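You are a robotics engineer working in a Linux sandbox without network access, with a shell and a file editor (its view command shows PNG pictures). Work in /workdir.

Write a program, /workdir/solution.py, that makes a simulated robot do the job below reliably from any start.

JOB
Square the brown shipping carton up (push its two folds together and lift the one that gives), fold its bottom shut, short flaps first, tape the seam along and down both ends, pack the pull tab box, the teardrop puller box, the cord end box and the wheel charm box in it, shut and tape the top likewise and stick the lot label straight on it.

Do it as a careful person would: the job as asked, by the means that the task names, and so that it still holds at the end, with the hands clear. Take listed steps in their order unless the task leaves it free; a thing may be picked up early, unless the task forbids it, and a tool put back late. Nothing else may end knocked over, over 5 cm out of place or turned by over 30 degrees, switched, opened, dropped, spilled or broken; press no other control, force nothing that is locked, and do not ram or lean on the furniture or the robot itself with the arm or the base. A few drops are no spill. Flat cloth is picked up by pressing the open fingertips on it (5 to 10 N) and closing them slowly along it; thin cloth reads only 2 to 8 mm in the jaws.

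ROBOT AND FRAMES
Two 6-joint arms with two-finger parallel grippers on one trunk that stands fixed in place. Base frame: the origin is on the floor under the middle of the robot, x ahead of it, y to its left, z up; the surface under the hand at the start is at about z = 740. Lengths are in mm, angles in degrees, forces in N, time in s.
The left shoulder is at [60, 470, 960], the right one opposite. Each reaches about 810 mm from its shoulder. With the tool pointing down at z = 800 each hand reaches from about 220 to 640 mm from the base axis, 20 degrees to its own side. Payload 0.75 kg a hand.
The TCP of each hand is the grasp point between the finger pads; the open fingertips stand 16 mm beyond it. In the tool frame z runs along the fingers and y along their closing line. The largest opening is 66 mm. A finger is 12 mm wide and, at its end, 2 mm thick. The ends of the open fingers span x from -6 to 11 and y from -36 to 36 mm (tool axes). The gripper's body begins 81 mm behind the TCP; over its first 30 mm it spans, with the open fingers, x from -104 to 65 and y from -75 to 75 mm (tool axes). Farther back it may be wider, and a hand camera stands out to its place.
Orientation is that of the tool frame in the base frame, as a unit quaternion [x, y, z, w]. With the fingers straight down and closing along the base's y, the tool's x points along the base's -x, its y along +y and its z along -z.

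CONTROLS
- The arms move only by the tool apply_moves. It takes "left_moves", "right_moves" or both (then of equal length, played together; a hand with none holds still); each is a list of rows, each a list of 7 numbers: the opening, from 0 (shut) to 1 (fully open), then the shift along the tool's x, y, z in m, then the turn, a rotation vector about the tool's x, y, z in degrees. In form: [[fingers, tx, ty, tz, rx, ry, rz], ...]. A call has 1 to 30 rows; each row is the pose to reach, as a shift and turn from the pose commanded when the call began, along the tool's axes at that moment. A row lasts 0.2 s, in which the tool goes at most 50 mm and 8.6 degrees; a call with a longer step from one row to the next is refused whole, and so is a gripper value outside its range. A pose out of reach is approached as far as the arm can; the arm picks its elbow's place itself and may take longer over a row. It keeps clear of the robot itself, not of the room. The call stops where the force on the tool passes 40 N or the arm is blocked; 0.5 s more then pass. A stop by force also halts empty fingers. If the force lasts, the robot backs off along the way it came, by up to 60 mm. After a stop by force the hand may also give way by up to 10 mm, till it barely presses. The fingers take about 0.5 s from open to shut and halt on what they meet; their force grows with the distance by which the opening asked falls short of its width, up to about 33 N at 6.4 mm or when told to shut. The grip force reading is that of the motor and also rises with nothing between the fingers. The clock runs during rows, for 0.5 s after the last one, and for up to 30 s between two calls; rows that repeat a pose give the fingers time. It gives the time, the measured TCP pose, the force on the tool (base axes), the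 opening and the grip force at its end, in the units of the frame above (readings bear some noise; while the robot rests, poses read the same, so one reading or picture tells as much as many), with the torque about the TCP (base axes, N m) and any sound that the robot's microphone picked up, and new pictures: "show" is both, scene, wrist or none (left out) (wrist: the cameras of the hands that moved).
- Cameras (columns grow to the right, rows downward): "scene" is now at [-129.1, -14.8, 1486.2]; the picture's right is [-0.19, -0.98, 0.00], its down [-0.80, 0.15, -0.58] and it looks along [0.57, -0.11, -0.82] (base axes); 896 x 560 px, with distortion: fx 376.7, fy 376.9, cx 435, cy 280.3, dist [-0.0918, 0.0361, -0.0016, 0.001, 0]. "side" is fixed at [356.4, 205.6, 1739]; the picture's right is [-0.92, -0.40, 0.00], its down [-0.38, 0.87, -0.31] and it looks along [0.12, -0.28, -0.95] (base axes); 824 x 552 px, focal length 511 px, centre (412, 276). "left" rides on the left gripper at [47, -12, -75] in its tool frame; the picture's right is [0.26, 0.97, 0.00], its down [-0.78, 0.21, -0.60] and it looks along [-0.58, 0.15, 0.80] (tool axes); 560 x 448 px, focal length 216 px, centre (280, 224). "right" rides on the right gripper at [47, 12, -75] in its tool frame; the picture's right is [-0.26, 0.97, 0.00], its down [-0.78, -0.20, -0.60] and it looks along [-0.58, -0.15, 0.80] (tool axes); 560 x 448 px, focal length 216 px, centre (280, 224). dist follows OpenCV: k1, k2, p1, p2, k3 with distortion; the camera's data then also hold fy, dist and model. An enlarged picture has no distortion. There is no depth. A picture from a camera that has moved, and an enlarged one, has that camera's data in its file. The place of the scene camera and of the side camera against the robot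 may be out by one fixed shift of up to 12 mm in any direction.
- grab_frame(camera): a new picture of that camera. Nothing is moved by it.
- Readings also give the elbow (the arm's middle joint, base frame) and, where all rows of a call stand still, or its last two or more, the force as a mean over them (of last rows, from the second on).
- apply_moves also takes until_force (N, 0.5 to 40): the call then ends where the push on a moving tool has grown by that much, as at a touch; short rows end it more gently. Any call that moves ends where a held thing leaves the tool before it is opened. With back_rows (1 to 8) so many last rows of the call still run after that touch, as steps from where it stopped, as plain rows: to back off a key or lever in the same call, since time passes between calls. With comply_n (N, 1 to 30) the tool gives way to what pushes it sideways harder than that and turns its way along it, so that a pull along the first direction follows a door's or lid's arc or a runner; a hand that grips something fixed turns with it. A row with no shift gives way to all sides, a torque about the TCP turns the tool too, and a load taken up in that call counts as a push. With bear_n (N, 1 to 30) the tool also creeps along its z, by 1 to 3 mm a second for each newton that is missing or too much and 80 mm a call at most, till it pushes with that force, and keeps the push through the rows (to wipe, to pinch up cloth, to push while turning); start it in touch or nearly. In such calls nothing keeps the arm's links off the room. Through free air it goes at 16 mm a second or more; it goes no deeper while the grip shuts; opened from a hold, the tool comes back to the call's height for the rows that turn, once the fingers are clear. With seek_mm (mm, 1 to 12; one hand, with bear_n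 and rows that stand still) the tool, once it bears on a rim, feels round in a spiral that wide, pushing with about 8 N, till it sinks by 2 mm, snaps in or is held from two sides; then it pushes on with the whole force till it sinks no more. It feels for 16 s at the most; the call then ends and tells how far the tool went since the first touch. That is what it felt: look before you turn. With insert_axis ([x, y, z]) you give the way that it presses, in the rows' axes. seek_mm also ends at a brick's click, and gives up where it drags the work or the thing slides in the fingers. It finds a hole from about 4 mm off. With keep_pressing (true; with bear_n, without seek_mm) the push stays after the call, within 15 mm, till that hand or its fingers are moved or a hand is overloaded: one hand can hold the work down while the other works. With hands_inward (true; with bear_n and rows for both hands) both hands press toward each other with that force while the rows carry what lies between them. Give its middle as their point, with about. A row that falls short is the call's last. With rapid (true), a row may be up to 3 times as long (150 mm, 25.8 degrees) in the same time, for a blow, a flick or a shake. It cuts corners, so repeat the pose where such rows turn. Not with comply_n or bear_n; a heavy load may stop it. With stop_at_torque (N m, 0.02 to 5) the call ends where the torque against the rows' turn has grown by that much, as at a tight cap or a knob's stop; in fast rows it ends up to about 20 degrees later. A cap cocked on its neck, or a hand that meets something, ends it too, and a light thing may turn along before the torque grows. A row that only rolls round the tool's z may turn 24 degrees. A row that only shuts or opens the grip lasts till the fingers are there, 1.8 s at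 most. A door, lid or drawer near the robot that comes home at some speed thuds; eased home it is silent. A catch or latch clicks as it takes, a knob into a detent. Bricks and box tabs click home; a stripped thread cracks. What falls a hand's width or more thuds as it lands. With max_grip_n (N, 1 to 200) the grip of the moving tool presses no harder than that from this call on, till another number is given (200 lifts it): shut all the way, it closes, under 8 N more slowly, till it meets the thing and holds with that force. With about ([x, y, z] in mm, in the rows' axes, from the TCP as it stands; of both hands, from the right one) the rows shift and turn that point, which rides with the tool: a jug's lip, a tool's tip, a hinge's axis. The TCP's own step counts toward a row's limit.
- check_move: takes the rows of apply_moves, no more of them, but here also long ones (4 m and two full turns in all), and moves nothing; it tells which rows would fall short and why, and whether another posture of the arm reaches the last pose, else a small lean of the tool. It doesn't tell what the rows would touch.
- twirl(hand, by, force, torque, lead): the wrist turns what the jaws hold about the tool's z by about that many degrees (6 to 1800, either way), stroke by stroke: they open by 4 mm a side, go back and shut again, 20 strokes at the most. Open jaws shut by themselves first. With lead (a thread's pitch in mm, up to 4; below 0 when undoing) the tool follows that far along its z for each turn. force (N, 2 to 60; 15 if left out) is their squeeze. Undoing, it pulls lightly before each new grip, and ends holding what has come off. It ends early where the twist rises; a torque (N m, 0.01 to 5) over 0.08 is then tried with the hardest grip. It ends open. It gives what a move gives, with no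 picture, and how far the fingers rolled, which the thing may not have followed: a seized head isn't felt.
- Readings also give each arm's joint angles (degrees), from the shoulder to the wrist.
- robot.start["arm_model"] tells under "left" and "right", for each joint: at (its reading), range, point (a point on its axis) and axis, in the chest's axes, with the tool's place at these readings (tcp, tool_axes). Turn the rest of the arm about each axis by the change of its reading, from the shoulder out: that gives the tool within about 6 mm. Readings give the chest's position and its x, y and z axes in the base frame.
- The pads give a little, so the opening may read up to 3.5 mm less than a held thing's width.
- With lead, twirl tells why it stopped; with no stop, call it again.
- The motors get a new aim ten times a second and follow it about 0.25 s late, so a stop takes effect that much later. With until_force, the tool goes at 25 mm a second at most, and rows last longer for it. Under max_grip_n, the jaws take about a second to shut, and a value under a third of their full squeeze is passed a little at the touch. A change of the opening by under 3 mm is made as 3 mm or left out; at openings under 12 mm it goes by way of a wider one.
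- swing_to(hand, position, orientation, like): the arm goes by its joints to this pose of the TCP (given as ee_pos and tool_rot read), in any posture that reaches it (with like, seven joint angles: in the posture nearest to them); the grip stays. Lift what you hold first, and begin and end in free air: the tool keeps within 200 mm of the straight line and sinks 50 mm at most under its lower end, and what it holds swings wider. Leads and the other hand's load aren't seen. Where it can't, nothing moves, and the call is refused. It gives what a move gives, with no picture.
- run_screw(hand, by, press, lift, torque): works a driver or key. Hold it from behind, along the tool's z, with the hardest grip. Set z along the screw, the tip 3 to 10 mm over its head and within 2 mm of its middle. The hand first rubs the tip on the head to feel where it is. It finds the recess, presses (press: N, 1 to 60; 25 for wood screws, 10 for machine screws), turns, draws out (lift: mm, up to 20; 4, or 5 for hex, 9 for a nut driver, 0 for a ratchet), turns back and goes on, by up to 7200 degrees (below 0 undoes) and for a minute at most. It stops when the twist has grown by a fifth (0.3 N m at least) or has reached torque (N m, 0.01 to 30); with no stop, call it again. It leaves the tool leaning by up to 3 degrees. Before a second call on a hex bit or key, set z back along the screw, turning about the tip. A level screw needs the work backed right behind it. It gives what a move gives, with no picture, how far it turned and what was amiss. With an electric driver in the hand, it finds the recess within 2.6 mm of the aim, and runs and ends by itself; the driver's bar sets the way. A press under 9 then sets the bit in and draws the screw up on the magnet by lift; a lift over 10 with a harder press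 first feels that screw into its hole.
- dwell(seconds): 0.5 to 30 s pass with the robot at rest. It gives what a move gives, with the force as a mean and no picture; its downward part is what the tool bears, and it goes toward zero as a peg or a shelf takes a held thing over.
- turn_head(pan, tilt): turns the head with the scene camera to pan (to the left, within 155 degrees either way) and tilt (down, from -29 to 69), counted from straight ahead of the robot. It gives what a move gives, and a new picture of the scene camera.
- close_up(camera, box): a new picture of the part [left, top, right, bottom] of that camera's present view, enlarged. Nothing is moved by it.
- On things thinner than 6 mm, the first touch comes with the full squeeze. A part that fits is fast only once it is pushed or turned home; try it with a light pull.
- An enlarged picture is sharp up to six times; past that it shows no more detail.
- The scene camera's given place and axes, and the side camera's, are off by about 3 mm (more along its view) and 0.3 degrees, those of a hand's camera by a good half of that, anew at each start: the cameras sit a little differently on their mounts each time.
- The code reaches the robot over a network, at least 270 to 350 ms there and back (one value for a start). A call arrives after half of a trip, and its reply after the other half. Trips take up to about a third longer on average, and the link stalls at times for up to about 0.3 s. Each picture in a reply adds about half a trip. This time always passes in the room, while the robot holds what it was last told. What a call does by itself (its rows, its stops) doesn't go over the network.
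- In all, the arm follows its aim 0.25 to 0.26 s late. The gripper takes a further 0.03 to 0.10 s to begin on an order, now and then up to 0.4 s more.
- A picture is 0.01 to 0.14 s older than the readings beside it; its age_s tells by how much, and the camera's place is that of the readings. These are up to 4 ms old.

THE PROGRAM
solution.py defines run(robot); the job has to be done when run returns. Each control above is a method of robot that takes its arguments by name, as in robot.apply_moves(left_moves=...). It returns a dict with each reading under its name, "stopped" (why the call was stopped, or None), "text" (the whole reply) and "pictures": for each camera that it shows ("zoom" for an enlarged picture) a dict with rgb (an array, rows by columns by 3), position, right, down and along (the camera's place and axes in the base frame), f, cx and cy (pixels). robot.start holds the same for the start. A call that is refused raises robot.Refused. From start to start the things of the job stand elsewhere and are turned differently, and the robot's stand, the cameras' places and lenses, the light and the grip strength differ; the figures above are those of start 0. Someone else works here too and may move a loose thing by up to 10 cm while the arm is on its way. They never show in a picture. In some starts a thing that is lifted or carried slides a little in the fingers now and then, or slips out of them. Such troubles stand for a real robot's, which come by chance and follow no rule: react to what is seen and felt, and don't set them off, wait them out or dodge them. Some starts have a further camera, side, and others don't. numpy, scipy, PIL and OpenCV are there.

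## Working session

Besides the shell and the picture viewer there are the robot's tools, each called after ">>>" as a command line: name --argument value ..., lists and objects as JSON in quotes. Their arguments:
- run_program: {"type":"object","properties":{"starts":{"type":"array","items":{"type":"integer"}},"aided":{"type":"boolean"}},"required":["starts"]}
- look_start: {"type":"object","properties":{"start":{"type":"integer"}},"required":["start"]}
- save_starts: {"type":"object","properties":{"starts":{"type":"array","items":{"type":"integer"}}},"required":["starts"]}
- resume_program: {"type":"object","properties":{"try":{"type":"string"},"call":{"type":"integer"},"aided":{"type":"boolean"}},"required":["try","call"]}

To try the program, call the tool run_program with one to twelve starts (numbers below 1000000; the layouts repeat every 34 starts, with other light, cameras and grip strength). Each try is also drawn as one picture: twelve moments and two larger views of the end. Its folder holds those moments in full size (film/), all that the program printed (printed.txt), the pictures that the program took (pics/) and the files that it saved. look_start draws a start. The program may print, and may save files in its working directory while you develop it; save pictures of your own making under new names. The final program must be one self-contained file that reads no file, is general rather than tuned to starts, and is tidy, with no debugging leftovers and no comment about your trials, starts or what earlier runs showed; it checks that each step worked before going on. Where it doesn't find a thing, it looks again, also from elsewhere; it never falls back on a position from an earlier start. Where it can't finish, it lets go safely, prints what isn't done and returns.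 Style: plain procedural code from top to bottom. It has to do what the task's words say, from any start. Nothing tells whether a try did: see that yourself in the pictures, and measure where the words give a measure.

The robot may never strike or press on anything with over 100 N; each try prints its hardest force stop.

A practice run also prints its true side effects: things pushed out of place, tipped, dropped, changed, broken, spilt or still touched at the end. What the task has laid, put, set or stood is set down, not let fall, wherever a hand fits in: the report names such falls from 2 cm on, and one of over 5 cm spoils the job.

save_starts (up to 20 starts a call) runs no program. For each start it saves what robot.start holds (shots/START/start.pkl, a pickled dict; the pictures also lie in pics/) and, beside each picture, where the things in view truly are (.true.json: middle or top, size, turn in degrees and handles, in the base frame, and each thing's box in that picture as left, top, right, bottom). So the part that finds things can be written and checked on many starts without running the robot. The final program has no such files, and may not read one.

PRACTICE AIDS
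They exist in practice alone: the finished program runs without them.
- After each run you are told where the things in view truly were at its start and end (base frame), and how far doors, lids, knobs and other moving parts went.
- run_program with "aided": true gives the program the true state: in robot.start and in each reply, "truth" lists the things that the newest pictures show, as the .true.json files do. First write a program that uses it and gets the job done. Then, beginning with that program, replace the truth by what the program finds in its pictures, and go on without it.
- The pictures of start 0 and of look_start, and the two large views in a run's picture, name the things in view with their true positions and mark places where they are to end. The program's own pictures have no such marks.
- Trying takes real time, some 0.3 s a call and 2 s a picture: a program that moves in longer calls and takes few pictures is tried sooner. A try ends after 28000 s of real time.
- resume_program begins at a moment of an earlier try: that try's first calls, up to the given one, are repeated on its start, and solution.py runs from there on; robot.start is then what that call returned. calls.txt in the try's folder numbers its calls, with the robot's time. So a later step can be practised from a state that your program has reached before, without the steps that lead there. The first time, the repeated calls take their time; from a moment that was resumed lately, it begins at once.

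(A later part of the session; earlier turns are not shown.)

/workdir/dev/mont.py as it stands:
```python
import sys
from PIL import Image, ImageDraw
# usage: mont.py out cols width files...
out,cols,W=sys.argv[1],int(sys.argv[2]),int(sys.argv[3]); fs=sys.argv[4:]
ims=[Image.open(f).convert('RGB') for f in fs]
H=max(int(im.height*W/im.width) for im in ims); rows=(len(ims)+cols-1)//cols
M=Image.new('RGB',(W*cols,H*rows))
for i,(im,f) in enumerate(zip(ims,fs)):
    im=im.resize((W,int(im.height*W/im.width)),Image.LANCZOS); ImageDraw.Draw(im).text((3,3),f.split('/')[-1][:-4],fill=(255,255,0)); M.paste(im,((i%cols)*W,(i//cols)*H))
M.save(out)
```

```bash
cd /workdir; cat b.sh r.sh o.sh; wc -l dev/*.py | tail -70; cat dev/core.py
```

```text
#!/bin/bash
# b.sh files... : build solution.py from core + dbg + given dev files
cd /workdir; f=""; for x in "$@"; do f="$f dev/$x.py"; done; cat dev/core.py dev/dbg.py $f > solution.py; python3 -m py_compile solution.py
#!/bin/bash
# r.sh run mark files... : build solution.py for a resume at that mark; prints the call number
cd /workdir; run=$1; mk=$2; shift 2
python3 - "$run" "$mk" > dev/_state.py <<'P'
import sys
run,mk=sys.argv[1:3]
import glob
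d=glob.glob(f'/workdir/runs/{run}*')[0]
L=[l for l in open(d+'/marks.txt') if l.split()[0]==mk][-1]
print('import json\nSTATE=json.loads(r"""'+L.split(' ',1)[1].strip()+'""")')
import json
t=json.loads(L.split(' ',1)[1]).get('time')
c=[l.strip() for l in open(d+'/calls.txt') if 'dwell' in l and (t is None or abs(float(l.split()[1])-t)<.6)]
print(d.split('/')[-1],c,file=sys.stderr)
P
./b.sh _state "$@"
#!/bin/bash
# o.sh [cols width names...] : show out.txt of last run and montage
cd /workdir; d=$(ls -dt runs/*/ | head -1); echo $d; cut -c1-${CUT:-190} $d/out.txt | tail -${TAIL:-80}
rm -f v/a.png; if [ -n "$1" ]; then c=$1; w=$2; shift 2; f=""; for n in "$@"; do for g in $d/$n.png; do [ -f $g ] && f="$f $g"; done; done; python3 dev/mont.py v/a.png $c $w $f; fi
     2 dev/_state.py
    30 dev/c1.py
    39 dev/c2.py
    55 dev/cal1.py
   313 dev/core.py
   127 dev/dbg.py
    41 dev/dry.py
    13 dev/e1.py
    14 dev/e10.py
    16 dev/e11.py
    19 dev/e12.py
    26 dev/e13.py
    29 dev/e14.py
    33 dev/e15.py
    35 dev/e16.py
    33 dev/e17.py
    27 dev/e18.py
    18 dev/e19.py
    14 dev/e2.py
     7 dev/e20.py
    37 dev/e21.py
    15 dev/e22.py
     9 dev/e23.py
     9 dev/e24.py
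    14 dev/e25.py
     7 dev/e26.py
    25 dev/e27.py
    18 dev/e28.py
    26 dev/e29.py
    17 dev/e3.py
    20 dev/e30.py
    38 dev/e31.py
    26 dev/e32.py
    32 dev/e33.py
    18 dev/e4.py
    15 dev/e5.py
    20 dev/e6.py
    43 dev/e7.py
    16 dev/e8.py
    39 dev/e9.py
    18 dev/fitk.py
    31 dev/fric.py
    14 dev/kin.py
    20 dev/lay.py
   137 dev/lib0.py
    10 dev/mont.py
    12 dev/off.py
    17 dev/offl.py
    30 dev/ol.py
    18 dev/rect.py
    28 dev/srch.py
    27 dev/srch2.py
    42 dev/srch3.py
   281 dev/steps.py
    48 dev/t1.py
    14 dev/t2.py
    23 dev/t3.py
    11 dev/t4.py
    14 dev/t5.py
    21 dev/t6.py
    23 dev/t7.py
     7 dev/tp.py
   119 dev/vision.py
  2300 total
import re

import numpy as np
import cv2
from scipy.optimize import least_squares
from scipy.spatial.transform import Rotation

HANDS = ('left', 'right')
JOINTS = [0, 1, 3, 4, 5, 6]
TABLE = 740.0

# Joint servos: stiffness (N m / rad), droop under the arm's weight (deg / N m), friction band (deg).
STIFFNESS = np.array([65, 265, 230, 10, 37, 10.0])
DROOP = np.array([0, .11, .11, .35, .15, 0])
FRICTION = np.array([.13, .25, .48, .2, .25, .24])
FRICTION_PER_LOAD = np.array([0, .055, 0, .1, .1, 0])

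bot = None
arm = {}
latest = {}


class Trouble(Exception):
    """A step did not go as planned."""


# ---------------------------------------------------------------- geometry

def vec(*a):
    return np.array(a if len(a) > 1 else a[0], float)


def unit(v):
    return vec(v) / np.linalg.norm(v)


def rot(v):
    return Rotation.from_rotvec(np.radians(vec(v))).as_matrix()


def rotvec(R):
    return np.degrees(Rotation.from_matrix(R).as_rotvec())


def rx(a):
    return rot([a, 0, 0])


def ry(a):
    return rot([0, a, 0])


def rz(a):
    return rot([0, 0, a])


def axes(z, y):
    """Tool orientation with the fingers along z and the closing line nearest to y."""
    z = unit(z)
    y = unit(vec(y) - z * (vec(y) @ z))
    return np.column_stack([np.cross(y, z), y, z])


def sind(a):
    return np.sin(np.radians(a))


def cosd(a):
    return np.cos(np.radians(a))


DOWN = axes([0, 0, -1], [0, 1, 0])
UP = vec(0, 0, 1)


# ---------------------------------------------------------------- arms

def forward(h, q):
    """Tool place, tool axes, and the joints' points and axes at these true joint angles."""
    a = arm[h]
    R, t, points, lines = np.eye(3), a['chest'].copy(), [], []
    for c, u, K, angle in zip(a['points'], a['axes'], a['cross'], np.radians(q - a['zero'])):
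        points.append(R @ c + t)
        lines.append(R @ u)
        Q = np.eye(3) + np.sin(angle) * K + (1 - np.cos(angle)) * K @ K
        t = t + R @ (c - Q @ c)
        R = R @ Q
    return R @ a['tcp'] + t, R @ a['tool'], vec(points), vec(lines)


def joint_step(state, p, R):
    """Joint change (deg) that takes the arm from this state toward a pose, and how far off it is."""
    p0, R0, points, lines = state
    miss = np.r_[p - p0, np.radians(rotvec(R @ R0.T)) * 200]
    J = np.vstack([np.cross(lines, p0 - points).T, lines.T * 200])
    return np.degrees(J.T @ np.linalg.solve(J @ J.T + 30 * np.eye(6), miss)), np.linalg.norm(miss)


def inverse(h, p, R, q):
    for _ in range(25):
        step, miss = joint_step(forward(h, q), p, R)
        if miss < .1:
            break
        q = np.clip(q + step * min(1, 15 / np.abs(step).max()), *arm[h]['range'])
    return q, miss


def posture(h, p, R):
    """Joint angles for a tool pose, with the wrist bent the usual way."""
    wrist = p - 200 * R[:, 2] - arm[h]['points'][1]
    waist = np.degrees(np.arctan2(wrist[1], wrist[0])) * arm[h]['axes'][0][2]
    found = [inverse(h, p, R, vec(waist, 15, 90, forearm, 60, roll)) for forearm in (0, -100, 100) for roll in (0, -120, 120)]
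    return min(found, key=lambda f: max(f[1], .5) + 5 * (f[0][4] < 0))[0]


def weight_torque(p, R, points, lines):
    torque = np.cross(lines, p - 120 * R[:, 2] - points)[:, 2] * .012
    torque[:3] += np.cross(lines, (points[2] + points[4]) / 2 - points)[:3, 2] * .01
    torque[1] += np.cross(lines[1], points[2] - points[1])[2] * .008
    return torque


def command_for(h, p, R, push):
    """The pose to command so that the soft arm gets to (p, R) and pushes there with that force."""
    a = arm[h]
    q, _ = inverse(h, p, R, a['q'])
    a['side'] = np.clip(a['side'] + (q - a['q']) / .08, -1, 1)
    a['trim'] *= np.exp(-np.abs(q - a['q']).max() / 40)
    a['q'] = q
    p0, R0, points, lines = forward(h, q)
    weight = weight_torque(p0, R0, points, lines)
    torque = np.cross(lines, p0 + R0 @ a['contact'] - points) @ push / 1000
    torque += np.cross(lines, p0 + R0 @ a['load_at'] - points)[:, 2] * a['load'] / 1000
    lead = DROOP * weight + a['side'] * (FRICTION + FRICTION_PER_LOAD * np.abs(weight))
    p1, R1, _, _ = forward(h, q - a['offset'] + lead + a['trim'] + np.degrees(torque / STIFFNESS))
    return p + p1 - p0, R1 @ R0.T @ R


def take_readings(reply):
    """Notes a reply; the hands' poses are corrected by the joints' offsets."""
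    latest.clear()
    latest.update(reply)
    for h in HANDS:
        a = arm[h]
        a['read'] = vec(reply[h + '_ee_pos']), Rotation.from_quat(reply[h + '_tool_rot']).as_matrix()
        q = vec(reply[h + '_joint angles'])[JOINTS]
        (p0, R0, _, _), (p1, R1, _, _) = forward(h, q), forward(h, q + a['offset'])
        a.update(at=a['read'][0] + p1 - p0, facing=R1 @ R0.T @ a['read'][1], angles=q + a['offset'],
                 force=vec(reply[h + '_wrist_force']), width=reply[h + '_gripper_width'])
    return reply


def adopt(h):
    """Plan on from where the hand is read to be."""
    a = arm[h]
    a.update(p=a['at'].copy(), R=a['facing'].copy(), q=a['angles'].copy(), push=np.zeros(3),
             side=np.zeros(6), trim=np.zeros(6))


def restart(h):
    """Commands the pose where the hand is, so that the commanded pose is known again."""
    a = arm[h]
    adopt(h)
    p, R = command_for(h, a['p'], a['R'], a['push'])
    take_readings(bot.swing_to(hand=h, position=p.tolist(), orientation=Rotation.from_matrix(R).as_quat().tolist(),
                               like=list(map(float, latest[h + '_joint angles']))))
    a['sent'] = a['read'] if latest['stopped'] else (p, R)


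def start_arms(robot):
    global bot
    bot = robot
    for h in HANDS:
        m = robot.start['arm_model'][h]
        pick = lambda key: vec([m[key][j] for j in JOINTS])
        lines = vec([unit(u) for u in pick('axis')])
        arm[h] = dict(chest=vec(robot.start['chest position']), points=pick('point'), axes=lines, zero=pick('at'),
                      cross=[np.cross(np.eye(3), u) for u in lines], range=pick('range').T, tcp=vec(m['tcp']),
                      tool=vec(m['tool_axes']).T, contact=vec(2.5, 0, 16), load=0.0, load_at=np.zeros(3),
                      offset=np.zeros(6), holds=None, g=min(1.0, robot.start[h + '_gripper_width'] / 66))
    take_readings(robot.start)


def to(p=None, R=None, g=None, push=None):
    """A way point: place of the hand's contact point, orientation, opening and push. None keeps each as it is."""
    return p, R, g, push


def via(h, p, R, g=None):
    """Way points for a straight line on which the hand turns as its joints like best."""
    a = arm[h]
    start, turn = aim(h), posture(h, vec(p) - R @ a['contact'], R) - a['q']
    parts = int(max(np.abs(turn).max() / 15, np.linalg.norm(p - start) / 45)) + 1
    return [to(start + (p - start) * f, forward(h, a['q'] + turn * f)[1], g) for f in np.arange(1, parts) / parts] + [to(p, R, g)]


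def aim(h):
    """Where the hand's contact point is meant to be."""
    return arm[h]['p'] + arm[h]['R'] @ arm[h]['contact']


def point(h):
    """Where the hand's contact point is read to be."""
    return arm[h]['at'] + arm[h]['facing'] @ arm[h]['contact']


def send(rows, **options):
    """Plays rows of commanded poses, {hand: [(p, R, g)]}. A flap that leaves the jaws does not end them."""
    fine = {h: [] for h in rows}
    before = {h: arm[h]['sent'] for h in rows}
    for i in range(len(next(iter(rows.values())))):
        parts = int(max(max(np.linalg.norm(rows[h][i][0] - before[h][0]) / 48,
                            np.linalg.norm(rotvec(before[h][1].T @ rows[h][i][1])) / 8.4) for h in rows)) + 1
        for h in rows:
            (p0, R0), (p, R, g) = before[h], rows[h][i]
            fine[h] += [(p0 + (p - p0) * k / parts, R0 @ rot(rotvec(R0.T @ R) * k / parts), g) for k in range(1, parts + 1)]
            before[h] = p, R
    count = len(next(iter(fine.values())))
    for i in range(0, count, 30):
        moves = {}
        for h in fine:
            p0, R0 = arm[h]['sent']
            moves[h + '_moves'] = [list(map(float, np.r_[g, R0.T @ (p - p0) / 1000, rotvec(R0.T @ R)]))
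                                   for p, R, g in fine[h][i:i + 30]]
            arm[h]['sent'] = fine[h][min(i + 30, count) - 1][:2]
        why = take_readings(bot.apply_moves(**moves, **options))['stopped']
        if not why and 'out of reach' not in latest['text']:
            continue
        plans = {h: dict(arm[h]) for h in HANDS}
        for h in HANDS:
            restart(h)
        row = re.search(r'row (\d+)', why or '')
        if not (row and 'left the tool' in why) or any(arm[h]['holds'] and h + ' hand' in why for h in HANDS):
            raise Trouble(why or 'a pose was out of reach')
        done = i + int(row.group(1)) - 1
        rest = {h: fine[h][done:] if h in fine else [plans[h]['sent'] + (plans[h]['g'],)] * (count - done) for h in HANDS}
        for h in HANDS:
            arm[h].update({key: plans[h][key] for key in ('p', 'R', 'q', 'push', 'side', 'trim')})
        return send(rest, **options)


def move(left=None, right=None, step=35, turn=7, **options):
    """Takes the hands through their way points, leg by leg together; step and turn are per row."""
    ways = {h: w if isinstance(w, list) else [w] for h, w in zip(HANDS, (left, right)) if w is not None}
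    rows = {h: [] for h in ways}
    for i in range(max(map(len, ways.values()))):
        legs, count = {}, 1
        for h in ways:
            a = arm[h]
            p, R, g, push = ways[h][i] if i < len(ways[h]) else to()
            shift = np.zeros(3) if p is None else vec(p) - aim(h)
            spin = np.zeros(3) if R is None else rotvec(a['R'].T @ R)
            more = np.zeros(3) if push is None else vec(push) - a['push']
            a['g'] = a['g'] if g is None else g
            legs[h] = aim(h), shift, a['R'], spin, a['push'], more
            count = max(count, np.linalg.norm(shift) / step, np.linalg.norm(spin) / turn, np.linalg.norm(more) / 4)
        count = int(np.ceil(count - 1e-6))
        for h, (p, shift, R, spin, push, more) in legs.items():
            a = arm[h]
            for f in np.arange(1, count + 1) / count:
                a['R'] = R @ rot(spin * f)
                a['p'] = p + shift * f - a['R'] @ a['contact']
                a['push'] = push + more * f
                rows[h].append(command_for(h, a['p'], a['R'], a['push']) + (a['g'],))
    return send(rows, **options)


def go(h, ways, **options):
    return move(**{h: ways}, **options)


def settle(*hands, within=1.0, tries=3):
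    """Trims the commands of free hands until the readings agree with the plan."""
    for _ in range(tries):
        off = [h for h in hands if np.linalg.norm(point(h) - aim(h)) > within]
        if not off:
            break
        for h in off:
            a = arm[h]
            p, R, points, lines = forward(h, a['angles'])
            miss, _ = joint_step((a['at'], a['facing'], points, lines), a['p'], a['R'])
            way = np.where(np.abs(miss) > .05, np.sign(miss), a['side'])
            a['trim'] += np.clip(miss * np.where(way * a['side'] > .5, 1, .4), -3, 3)
            a['side'] = way
        move(**{h: [to(), to()] for h in off})


def give(h, direction):
    """Millimetres that the hand's contact point yields per newton along a direction."""
    p, R, points, lines = forward(h, arm[h]['q'])
    lever = np.cross(lines, p + R @ arm[h]['contact'] - points) @ direction
    return np.sum(lever ** 2 / STIFFNESS) / 1000


def feel(ways, reach=40, hold=3, firm=4.5):
    """Steps the hands on, {hand: direction}, until each meets something; it then rests there with a light push."""
    todo, gone, free = list(ways), dict.fromkeys(ways, 0), {}
    while todo and min(gone[h] for h in todo) < reach:
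        steps = {h: np.clip(6 * give(h, ways[h]), 3, 8) for h in todo}
        move(**{h: to(aim(h) + steps[h] * ways[h]) for h in todo}, step=8)
        for h in list(todo):
            gone[h] += steps[h]
            force = -arm[h]['force'] @ ways[h]
            free[h] = min(free.get(h, 7), force) if h in free else np.clip(force, 2, 7)
            lag = (aim(h) - point(h)) @ ways[h]
            print('   lag', h, round(lag, 1), point(h), arm[h]['force'])
            if force > max(free[h], 2) + firm and lag > 0:
                todo.remove(h)
                arm[h]['p'] = arm[h]['p'] - lag * ways[h]
                arm[h]['q'] = inverse(h, arm[h]['p'], arm[h]['R'], arm[h]['q'])[0]
                arm[h]['push'] = hold * ways[h]
    move(**{h: to() for h in ways})
    return not todo
```

```bash
cd /workdir; cat dev/steps.py; cat dev/dbg.py
```

```text
# ---------------------------------------------------------------- folding

HALF_LENGTH, HALF_WIDTH = 114, 78
TIP = vec(2.5, 0, 16)
PAD = vec(2.5, 0, 6)
SHUT_JAWS = [to(g=0), to(), to(), to()]
carton = {}


def stand_at(centre, yaw):
    """Notes where the carton stands: s runs along its seam to the left, c across it away from the robot."""
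    carton.update(centre=vec(centre[0], centre[1], 0), yaw=yaw, s=rz(yaw) @ vec(0, 1, 0), c=rz(yaw) @ vec(1, 0, 0))
    return carton['s'], carton['c']


def on(s, c, z):
    return carton['centre'] + s * carton['s'] + c * carton['c'] + z * UP


def leaning(toward, by, closing):
    """Tool orientation for fingers that point down and, by that angle, toward a level direction."""
    return axes(toward * sind(by) - UP * cosd(by), closing)


def short_flap_arc(end, hinge, angle, off=0):
    """The place for a fingertip that pushes a short flap (end: 1 left, -1 right) which stands at that angle."""
    r = 62 - angle / 6
    return on(end * (111 - r * sind(angle) + (7 + off) * cosd(angle)), 0, hinge + r * cosd(angle) + (7 + off) * sind(angle))


def fold_short_flaps(hinge, goal):
    """Creases the right flap until it stays down, and leaves the left hand holding the left one down."""
    s, c = carton['s'], carton['c']
    arm['right']['contact'], arm['left']['contact'] = PAD, TIP

    def pinch(angle, back=0):
        Q, R = rot(-carton['c'] * angle), leaning(carton['c'], 25, carton['s'])
        return on(-111, -10, hinge) + Q @ (67 * UP - back * R[:, 2]), Q @ R

    go('right', via('right', *pinch(0, 55), .55) + [to(*pinch(0, 25)), to(*pinch(0))] + SHUT_JAWS)
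    go('right', [to(*pinch(a)) for a in (8, 16, 24, 32, 40, 32, 24)], turn=4)
    was = carton['centre'], carton['yaw']
    way = []
    for f in (.25, .5, .75, 1):
        s, c = stand_at(was[0] + (goal[0] - was[0]) * f, was[1] + (goal[1] - was[1]) * f)
        way.append(to(*pinch(22)))
    go('right', way + [to(), to(g=.35), to(), to(*pinch(22, 45))], step=15, turn=4)
    check('creased')

    arm['right']['contact'] = TIP
    left, right = leaning(-s, 28, c), leaning(s, 50, -c)
    move(via('left', on(175, 0, hinge + 70), left, 1), [to(on(-150, 0, hinge + 120), right, 1)])
    move([to(on(135, 0, hinge - 5)), to(on(118, 0, hinge - 5))], [to(short_flap_arc(-1, hinge, 10, 25)), to(short_flap_arc(-1, hinge, 18, 4))], step=20)
    pushes = [(a, 3 * cosd(a) * s) for a in (30, 45, 60, 75, 90)]
    move([to(push=-f) for a, f in pushes], [to(short_flap_arc(-1, hinge, a), push=f - 4 * sind(a) * UP) for a, f in pushes] + [to()], step=8)
    check('pushed')
    upright = leaning(c, 10, s)
    move([to(push=[0, 0, 0]), to(aim('left') + 15 * s, g=0), to(short_flap_arc(1, hinge, 0, 10) + 20 * c)],
         [to(short_flap_arc(-1, hinge, 70, 10), push=[0, 0, 0]), to(on(-95, 0, hinge + 85)), to(on(-92, 0, hinge + 85), upright)])
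    go('right', [to(on(-92, 0, hinge + 40)), to(on(-92, 0, hinge - 23)), to(on(-109, 0, hinge - 23), g=14 / 66), to(), to()], step=12)
    check('straddled')
    go('right', [to(g=.5), to(on(-88, 0, hinge - 20), g=.8)], step=8)
    pushes = [(a, 4 * cosd(a) * s) for a in (0, 15, 30, 45, 60, 75, 92)]
    move([to(short_flap_arc(1, hinge, a) + 20 * c, push=-f - 3 * sind(a) * UP) for a, f in pushes] + [to()],
         [to(push=f) for a, f in pushes], step=8)
    check('left pushed')
    go('right', [to(on(-92, 0, hinge - 20), g=1, push=[0, 0, 0]), to(), to(on(-92, 0, hinge + 95))], step=20)
    check('shorts')


def fold_long_flaps(hinge):
    """Creases both long flaps and leaves the left hand holding them shut."""
    s, c = carton['s'], carton['c']
    arm['right']['contact'] = PAD

    def pinch(side, angle, back=0):
        Q, R = rot(-side * s * angle), leaning(s, 58, side * c)
        return on(-94, side * 75.5, hinge) + Q @ (63 * UP - back * R[:, 2]), Q @ R

    go('right', via('right', on(-150, -76, hinge + 125), pinch(-1, 0)[1], .5) + [to(*pinch(-1, 0, 45)), to(*pinch(-1, 0, 20)), to(*pinch(-1, 0))] + SHUT_JAWS)
    go('right', [to(*pinch(-1, a)) for a in range(8, 49, 8)], turn=4)
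    check('near 48')
    go('left', [to(on(100, 20, hinge + 28), push=[0, 0, 0]), to(on(165, 0, hinge + 85), leaning(-s, 28, c), 1)])
    go('right', [to(*pinch(-1, a)) for a in (56, 64, 72, 78, 78, 65, 52, 44)] + [to(g=.3), to(), to(*pinch(-1, 42, 55))], turn=4.5)
    check('near')
    go('right', [to(aim('right') - 15 * s + 40 * UP)])
    go('right', via('right', on(-145, 60, hinge + 110), pinch(1, 0)[1], .5) + [to(*pinch(1, 0, 45)), to(*pinch(1, 0, 20)), to(*pinch(1, 0))] + SHUT_JAWS)
    go('right', [to(*pinch(1, a)) for a in range(8, 73, 8)], turn=4)
    check('far')
    go('left', [to(on(85, -20, hinge + 85)), to(on(75, -20, hinge + 65)), to(on(75, -12, hinge + 45)), to(on(75, 0, hinge + 30), push=-4 * UP)], step=12)
    go('right', [to(*pinch(1, 60), .35), to(), to(aim('right') - 45 * s + 8 * UP), to(aim('right') - 100 * s + 50 * UP)], step=15)
    check('out')
    go('left', [to(on(75, 0, hinge + 18), g=.7, push=-8 * UP), to(on(75, 0, hinge + 6), g=.5, push=-15 * UP), to()], step=5)
    check('shut')


# ---------------------------------------------------------------- taping

GRIP_ON_GUN = vec(-40, -18.3, 5)
ROLLER_IN_HAND = vec(-179, -32.2, 5)


def gun_leaning(by):
    """Tool orientation in which the gun's handle leads along the seam, raised by that angle."""
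    s = carton['s']
    return axes(carton['c'], UP * cosd(by) - s * sind(by))


def take_gun(place, yaw):
    a = arm['right']
    a['contact'] = vec(2.5, 0, 0)
    grip = place + rz(yaw) @ GRIP_ON_GUN
    go('right', via('right', grip + 130 * UP, rz(yaw) @ DOWN, 1) + [to(grip + 60 * UP), to(grip + 28 * UP)])
    settle('right')
    go('right', [to(grip)] + SHUT_JAWS, step=10)
    a.update(holds='tape gun', load=2.6, load_at=vec(-70, 25, 0))
    go('right', [to(grip + 30 * UP), to(grip + 100 * UP)], step=15)
    go('right', to([420, -470, 1000]))


def put_gun_back(place, yaw):
    a = arm['right']
    a['contact'] = vec(2.5, 0, 0)
    grip = place + rz(yaw) @ GRIP_ON_GUN
    go('right', via('right', vec(420, -470, 1020), rz(yaw) @ DOWN) + [to(grip + 110 * UP), to(grip + 40 * UP)])
    go('right', [to(grip), to()], step=8)
    a.update(holds=None, load=0.0)
    go('right', [to(), to(g=.8), to(), to(), to(grip + 60 * UP), to(grip + 180 * UP)])


def tape_seam(top, skip=0):
    """Rolls one strip up the right end, along the seam and down the left end, and cuts it."""
    s, c = carton['s'], carton['c']
    a = arm['right']
    if not skip:
        go('right', via('right', on(-172, 0, top + 190), gun_leaning(68)))
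        a['contact'] = ROLLER_IN_HAND
        go('right', [to(on(-152, 0, top - 25), gun_leaning(90)), to(on(-142, 0, top - 45))], step=20)
        rep('right', 'free')
        settle('right')
        check('gun')

    go('right', [to(on(-126, 0, top - 45)), to(push=5 * s), to(), to(on(-126, 0, top - 6))], step=5)
    check('wall')
    go('right', [to(on(-126, 0, top + 16)), to(on(-108, 0, top + 20), push=[0, 0, 0]), to(on(-90, 0, top + 18))], step=5)
    check('over')
    go('right', [to(on(-88, 0, top + 12)), to(push=-6 * UP), to()], step=5)
    check('edge')
    if (aim('right') - point('right')) @ s > 20:
        raise Trouble('edge')
    go('right', to(on(0, 0, top + 12), gun_leaning(90)), step=10)
    away = unit(.62 * s + .78 * c)
    go('left', [to(push=[0, 0, 0]), to(on(85, 15, top + 30)), to(on(66, 58, top + 30), leaning(-away, 50, np.cross(away, UP)), .45),
                to(on(62, 55, top + 4)), to(push=-14 * UP)], step=15)
    check('half')
    go('right', [to(on(60, 0, top + 12), gun_leaning(60), push=-5 * UP), to(on(105, 0, top + 12), gun_leaning(42), push=-4 * UP)], step=8, turn=4)
    check('end')
    go('right', [to(on(122, 0, top + 12), gun_leaning(40)), to(on(134, 0, top + 4), push=-2 * UP), to(on(132, 0, top - 6), push=[0, 0, 0]), to()], step=5)
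    check('off')
    go('right', [to(on(126, 0, top - 6)), to(push=-4 * s), to()], step=5)
    check('edge2')
    go('right', [to(on(126, 0, top - 48)), to()], step=5)
    check('wall2')
    for lean in (50, 60, 70):
        go('right', [to(R=gun_leaning(lean)), to()], turn=3)
        check('cut')
        if 'snap' in latest['text']:
            break
    go('right', [to(push=[0, 0, 0]), to(on(150, 0, top - 35), gun_leaning(65)), to(on(150, -10, top + 50), gun_leaning(75))], step=15)
    go('left', [to(push=[0, 0, 0]), to(aim('left') + 40 * UP + 30 * away), to(on(200, 150, top + 100))])
    check('taped')
    go('right', [to(on(0, -20, top + 60), gun_leaning(90)), to(on(-130, -20, top + 60))])


# ---------------------------------------------------------------- carrying the carton

def clasp(pose, z, roll, gap=0, squeeze=0):
    """Way points at which the open fingertips of both hands point at the carton's end walls."""
    s, c = stand_at(*pose)
    lean = 90 - 12 * cosd(roll)
    return [to(on(end * (HALF_LENGTH + gap), 0, z), rot(-s * roll) @ leaning(-end * s, lean, -end * c), 1, -end * squeeze * s)
            for end in (1, -1)]


def both(legs, **options):
    return move(*map(list, zip(*legs)), **options)


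def between(start, goal, f):
    return start[0] + (goal[0] - start[0]) * f, start[1] + (goal[1] - start[1]) * f


def take_carton(z, roll, squeeze):
    pose = carton['centre'], carton['yaw']
    for h in HANDS:
        arm[h]['contact'] = TIP
    move(*[via(h, *way[:3]) for h, way in zip(HANDS, clasp(pose, 970, roll, 50))])
    both([clasp(pose, z + 30, roll, 25), clasp(pose, z, roll, 14)])
    settle(*HANDS, within=2, tries=2)
    both([clasp(pose, z, roll, 1)] + [clasp(pose, z, roll, 1, squeeze)] * 2, step=6)
    check('clasped')
    return pose


def leave_carton(pose, z, roll, squeeze):
    both([clasp(pose, z - 4, roll, 1, squeeze)] * 2, step=5)
    check('down')
    both([clasp(pose, z - 2, roll, 1), clasp(pose, z + 2, roll, 15)], step=6)
    both([clasp(pose, z + 40, roll, 30), clasp(pose, 980, roll, 50)])


def turn_over(goal):
    """Lifts the carton between both hands, rolls it half a turn and sets it down at the goal."""
    start = take_carton(828, -15, 5)
    both([clasp(start, 850, -15, 1, 5)] + [clasp(between(start, goal, f), 885, -15, 1, 5) for f in (1 / 3, 2 / 3, 1)], step=15, turn=4)
    check('lifted')
    both([clasp(goal, 885, roll, 1, 5) for roll in (30, 75, 120, 165)], turn=6)
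    check('rolled')
    both([clasp(goal, 835, 165, 1, 5)], step=12)
    leave_carton(goal, 821, 165, 5)
    check('upright')


def shift_carton(goal):
    """Carries the upright carton to the goal, barely off the table."""
    start = take_carton(821, 160, 7)
    both([clasp(between(start, goal, f), 829, 160, 1, 7) for f in (0, 1 / 3, 2 / 3, 1)], step=12, turn=3)
    leave_carton(goal, 821, 160, 7)
    check('shifted')


# ---------------------------------------------------------------- boxes

BOX_HEIGHT, BOX_GRIP_DEPTH, BOX_GRIP_AHEAD = 34, 14, 15


def box_grip(centre, ahead, floor):
    """Fingertip place and tool orientation for a box whose long side runs toward ahead."""
    return (vec(centre[0], centre[1], floor + BOX_HEIGHT - BOX_GRIP_DEPTH) + BOX_GRIP_AHEAD * ahead,
            leaning(ahead, 20, np.cross(UP, ahead)))


def strain(h, p, R):
    """How awkward a pose of the contact point is for the arm; under 100 it is easy."""
    p = p - R @ arm[h]['contact']
    q, miss = inverse(h, p, R, posture(h, p, R))
    return 50 * miss + abs(q[5]) / 2 + abs(q[3]) / 4 + 4 * max(0, 55 - q[2]) + 5 * max(0, 30 - q[4])


def easiest_way(centre, yaws):
    ways = [rz(yaw) @ vec(1, 0, 0) for yaw in yaws]
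    return min(ways, key=lambda ahead: sum(strain('left', *box_grip(centre, ahead, z)) for z in (TABLE, TABLE + 110)))


def take_box(centre, yaw):
    arm['left']['contact'] = TIP
    p, R = box_grip(centre, easiest_way(centre, (yaw, yaw + 180)), TABLE)
    go('left', via('left', p + 110 * UP, R, 1) + [to(p + 35 * UP)])
    settle('left')
    go('left', [to(p)] + SHUT_JAWS + [to(), to()], step=10, max_grip_n=14)
    rep('left', 'gripped')
    arm['left']['holds'] = 'box'
    go('left', [to(p + 20 * UP), to(p + 110 * UP)], step=20)


def put_box(centre, ahead, floor, clear, tilt=0):
    """Sets the held box down there, from that height; tilted, it lands on its right edge and rocks flat."""
    p, R = box_grip(centre, ahead, floor)
    edge, Q = vec(centre[0], centre[1], floor) - 26 * np.cross(UP, ahead), rot(ahead * tilt)
    p, R = edge + Q @ (p - edge), Q @ R
    above = vec(p[0], p[1], clear)
    go('left', to(vec(*aim('left')[:2], max(clear, aim('left')[2]))))
    go('left', via('left', above, R))
    settle('left')
    go('left', [to(p + 18 * UP)], step=15)
    go('left', [to(p + UP), to()], step=5)
    rep('left', 'set')
    arm['left']['holds'] = None
    go('left', [to(p + 2 * UP, g=.92), to(), to(), to(p + 25 * Q @ UP), to(above + 9 * (Q @ UP - UP))], step=20)


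# ---- debugging aids
import builtins, json
from PIL import Image
np.set_printoptions(precision=1, suppress=True, linewidth=200)
T = {}
MEM = {}; WARN=[0]
def print(*a):
    if bot is not None and hasattr(bot, 'apply_moves'): builtins.print(*a, file=open('out.txt', 'a'))
    else: builtins.print(*a)
def rep(h, tag='', J=0):
    a = arm[h]
    print(f"{tag} t={latest['time']:.0f} {h[0]} aim {aim(h)} err {point(h)-aim(h)} rot {rotvec(a['facing']@a['R'].T)} F {a['force']} w {a['width']}" + (f" J {a['angles']}" if J else ''))
def dproj(c, P):
    d = np.atleast_2d(vec(P)) - c['position']; x = d@c['right']/(d@c['along']); y = d@c['down']/(d@c['along'])
    if c.get('dist') is not None:
        k1, k2, p1, p2, k3 = c['dist']; r2 = x*x+y*y; k = 1+r2*(k1+r2*(k2+r2*k3))
        x, y = x*k+2*p1*x*y+p2*(r2+2*x*x), y*k+p1*(r2+2*y*y)+2*p2*x*y
    return np.column_stack([c['cx']+c['f']*x, c['cy']+c.get('fy', c['f'])*y])
def dsave(p, name):
    Image.fromarray(p['rgb']).save(name+'.png')
    json.dump({k: (np.asarray(v).tolist()) for k, v in p.items() if k != 'rgb'}, open(name+'.json', 'w'))
def snap(cam, name, P=None, size=300):
    c = p = bot.grab_frame(camera=cam)['pictures'][cam]
    if P is not None:
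        u, v = dproj(c, P)[0]; H, W = c['rgb'].shape[:2]; hw = min(W/2, c['f']*size/2/np.linalg.norm(vec(P)-c['position'])); hh = hw*H/W
        u = np.clip(u, hw, W-hw); v = np.clip(v, hh, H-hh)
        p = bot.close_up(camera=cam, box=[int(u-hw), int(v-hh), int(u+hw), int(v+hh)])['pictures']['zoom']
    dsave(p, name); return p
def tru(*names, cams=('scene', 'side')):
    T.clear()
    for c in cams:
        for t in bot.grab_frame(camera=c).get('truth') or []: T[t['name'].replace('brown shipping carton', 'C')] = t
    for n, t in T.items():
        if any(k in n for k in names): print('   ', n, {k: v for k, v in t.items() if k in ('centre', 'top', 'yaw', 'tilt', 'now', 'foot_top_z')})
    return T
def angs(tag='', cams=('side',)):
    tru(cams=cams)
    print('  ', tag, ' '.join(f"{''.join(w[0] for w in n.split()[1:])}={t['now']:.0f}" for n, t in sorted(T.items()) if 'now' in t and abs(t['now']) > 1.5), '|', ' '.join(f"{n} {t.get('centre', t.get('top'))} y{t['yaw']} t{t.get('tilt')}" for n, t in T.items() if n in ('C', 'C inside')))
def flat_truth():
    t = tru()['C inside']; C = rz(t['yaw']+90); c = vec(t['top'][0], t['top'][1], 0)+C@vec(40, 0, 0)
    return C, (lambda x, y, z: c+C@vec(x, y, z))
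OFF29={'left':[0.4,-0.5,0.3,-0.9,-0.25,-0.25],'right':[-1.4,-0.7,0.55,4.3,-0.8,1.3]}
def resume(robot):
    """after resume_program: needs state.pkl content pasted in STATE"""
    start_arms(robot)
    for h in HANDS: arm[h]['offset']=vec(STATE[h].get('offset',OFF29[h]))
    take_readings(robot.start)
    for h in HANDS:
        adopt(h); arm[h]['sent'] = arm[h]['read']
        for k, v in STATE[h].items():
            if k in('p','R','q') and 'offset' not in STATE[h]: continue
            arm[h][k] = (vec(v[0]), vec(v[1])) if k == 'sent' else vec(v) if isinstance(v, list) else v
    for k, v in STATE.get('mem',{}).items(): MEM[k]=vec(v) if isinstance(v,list) else v
def mark(name):
    take_readings(bot.dwell(seconds=.5))
    st = {h: {k: ([x.tolist() for x in v] if k == 'sent' else np.asarray(v).tolist()) for k, v in arm[h].items() if k in ('p', 'R', 'q', 'push', 'side', 'trim', 'sent', 'g', 'contact', 'load', 'load_at', 'offset', 'holds')} for h in HANDS}
    st['time']=latest['time']; st['mem']={k:np.asarray(v).tolist() for k,v in MEM.items()}
    open('marks.txt', 'a').write(name+' '+json.dumps(st)+'\n')


def others(cams=('side','scene')):
    tru(cams=cams)
    for n,t in T.items():
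        if not n.startswith('C ') and not n.endswith('box') and 'label' not in n and 'leaflet' not in n: print('     ',n,{k:v for k,v in t.items() if k not in('name','box')})
def gun_true(zguess):
    """true gun pose (origin, axes) from truth"""
    g=tru()['red tape gun']; c=vec(g['centre']); d=unit(vec(g['handles'][0])-c)
    u=unit(UP-d*(UP@d)); v=np.cross(d,u); al=np.clip(cosd(g['tilt'])/u[2],-1,1)
    z=max((al*u+s*np.sqrt(1-al*al)*v for s in(1,-1)),key=lambda z:z@zguess)
    a=np.degrees(np.arctan2(-17.5,-93.7)); x=rot(-a*z)@d
    return c,np.column_stack([x,np.cross(z,x),z])
ROLLER=vec(141.5,-50.5,0)
def gun_calib():
    a=arm['right']; c,G=gun_true(-a['facing'][:,2])
    a['contact']=a['facing'].T@(c+G@ROLLER-a['at']); Q=(G@DOWN).T@a['facing']
    print('  gun roller in hand',a['contact'],'rot',rotvec(Q),'true roller',c+G@ROLLER); return Q
def carton_true():
    """centre and axes (x along length left->right wall, y front->back wall, z bottom->top) of the erected carton"""
    tru(); X=Z=None; pts=[]
    A=lambda n,k='axis': vec(T[n][k])
    print('   T',{n[2:]:(t.get('pivot'),t.get('axis'),t.get('now')) for n,t in T.items() if n.startswith('C ') and 'pivot' in t}, T.get('C'), T.get('C inside'))
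def carton_pose(show=True):
    """true centre and axes of the squared carton: X toward the left wall, Y toward the back wall, Z toward its top"""
    tru(); rows=[];
    loc={'left bottom flap':(-112,0,-42),'right bottom flap':(112,0,-42),'left top flap':(-112,0,42),'right top flap':(112,0,42),'front bottom flap':(0,-76,-46),'back bottom flap':(0,77,-46),'front top flap':(0,-76,46),'back top flap':(0,77,46)}
    A=[];B=[]
    for n,l in loc.items():
        if 'C '+n in T: A.append(l); B.append(T['C '+n]['pivot'])
    for n,l in {'C':(0,-76,0),'C back wall':(0,77,0),'C left wall':(-112,0,0),'C right wall':(112,0,0)}.items():
        if n in T: A.append(l); B.append(T[n]['centre'])
    A=vec(A)*[-1,1,1];B=vec(B); r,e=Rotation.align_vectors(B-B.mean(0),A-A.mean(0)); F=r.as_matrix(); c=B.mean(0)-F@A.mean(0)
    if show: builtins.print('   carton',c,'X',np.round(F[:,0],2).tolist(),'Z',np.round(F[:,2],2).tolist(),f'n{len(A)} e{e/len(A)**.5:.1f}',' '.join(f"{''.join(w[0] for w in n.split()[1:])}={t['now']:.0f}" for n, t in sorted(T.items()) if 'now' in t and abs(t['now']) > 1.5),file=open('out.txt','a'))
    return c,F
_take=take_readings
def take_readings(reply):
    for l in reply.get('text','').split('\n'):
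        if l and not l.startswith(('time:','left_','right_','chest','head','left joints allow','right joints allow','picture','truth')) and 'stops so far' not in l: print('   >>',l[:260])
    return _take(reply)
_command_for=command_for
def command_for(h,p,R,push):
    r=_command_for(h,p,R,push); q=arm[h]['q']; lo,hi=arm[h]['range']
    if (q[2]<30 or (q-lo).min()<3 or (hi-q).min()<3) and latest['time']!=WARN[0]: WARN[0]=latest['time']; print('   !! limit',h,p,q)
    return r

def kframe(show=True):
    """work frame of the standing carton: s along the seam (leftward), c across (away), z true height"""
    c,F=carton_pose(show); s=F[:,0]*np.sign(F[1,0]); s=unit([s[0],s[1],0]); K=np.column_stack([s,np.cross(s,UP),UP])
    return K,(lambda *v: vec(c[0],c[1],0)+K@vec(*v))
DRY=False; EXPECT=None
def expect(c,X,Z):
    global EXPECT
    EXPECT=vec(c),np.column_stack([unit(X),np.cross(unit(Z),unit(X)),unit(Z)])
def check(tag):
    if DRY: return
    c,F=carton_pose(False); K=np.column_stack([carton['s'],carton['c'],UP]); sx=F[:,0]*np.sign(F[:,0]@carton['s'])
    d=K.T@(c-carton['centre']); fl=' '.join(f"{''.join(w[0] for w in n.split()[1:])}={t['now']:.0f}" for n, t in sorted(T.items()) if 'now' in t and abs(t['now']) > 1.5 and n.split()[1:]!=['back','wall'])
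    x=''
    if arm['right']['load']>2 and 'red tape gun' in T:
        g,G=gun_true(-arm['right']['facing'][:,2]); x=f"roller {K.T@(g+G@ROLLER-vec(c[0],c[1],0))} a {np.degrees(np.arctan2(-G[2,0],-G[:,0]@K[:,0])):.0f}"
    print(f"{tag:9s} t={latest['time']:.0f} d {d} yaw {np.degrees(np.arctan2(-sx[0],sx[1]))-carton['yaw']:.1f} tilt {np.degrees(np.arccos(np.abs(F[2]).max())):.0f} {fl} | L {K.T@(point('left')-aim('left'))} R {K.T@(point('right')-aim('right'))}",x)
    if tag in MARKS: MEM['centre']=carton['centre']; MEM['yaw']=carton['yaw']; mark(tag)
MARKS=()
def see():
    c,F=carton_pose(False); sx=F[:,0]*np.sign(F[1,0]); return stand_at(c,np.degrees(np.arctan2(-sx[0],sx[1])))
# ---- end of aids
```

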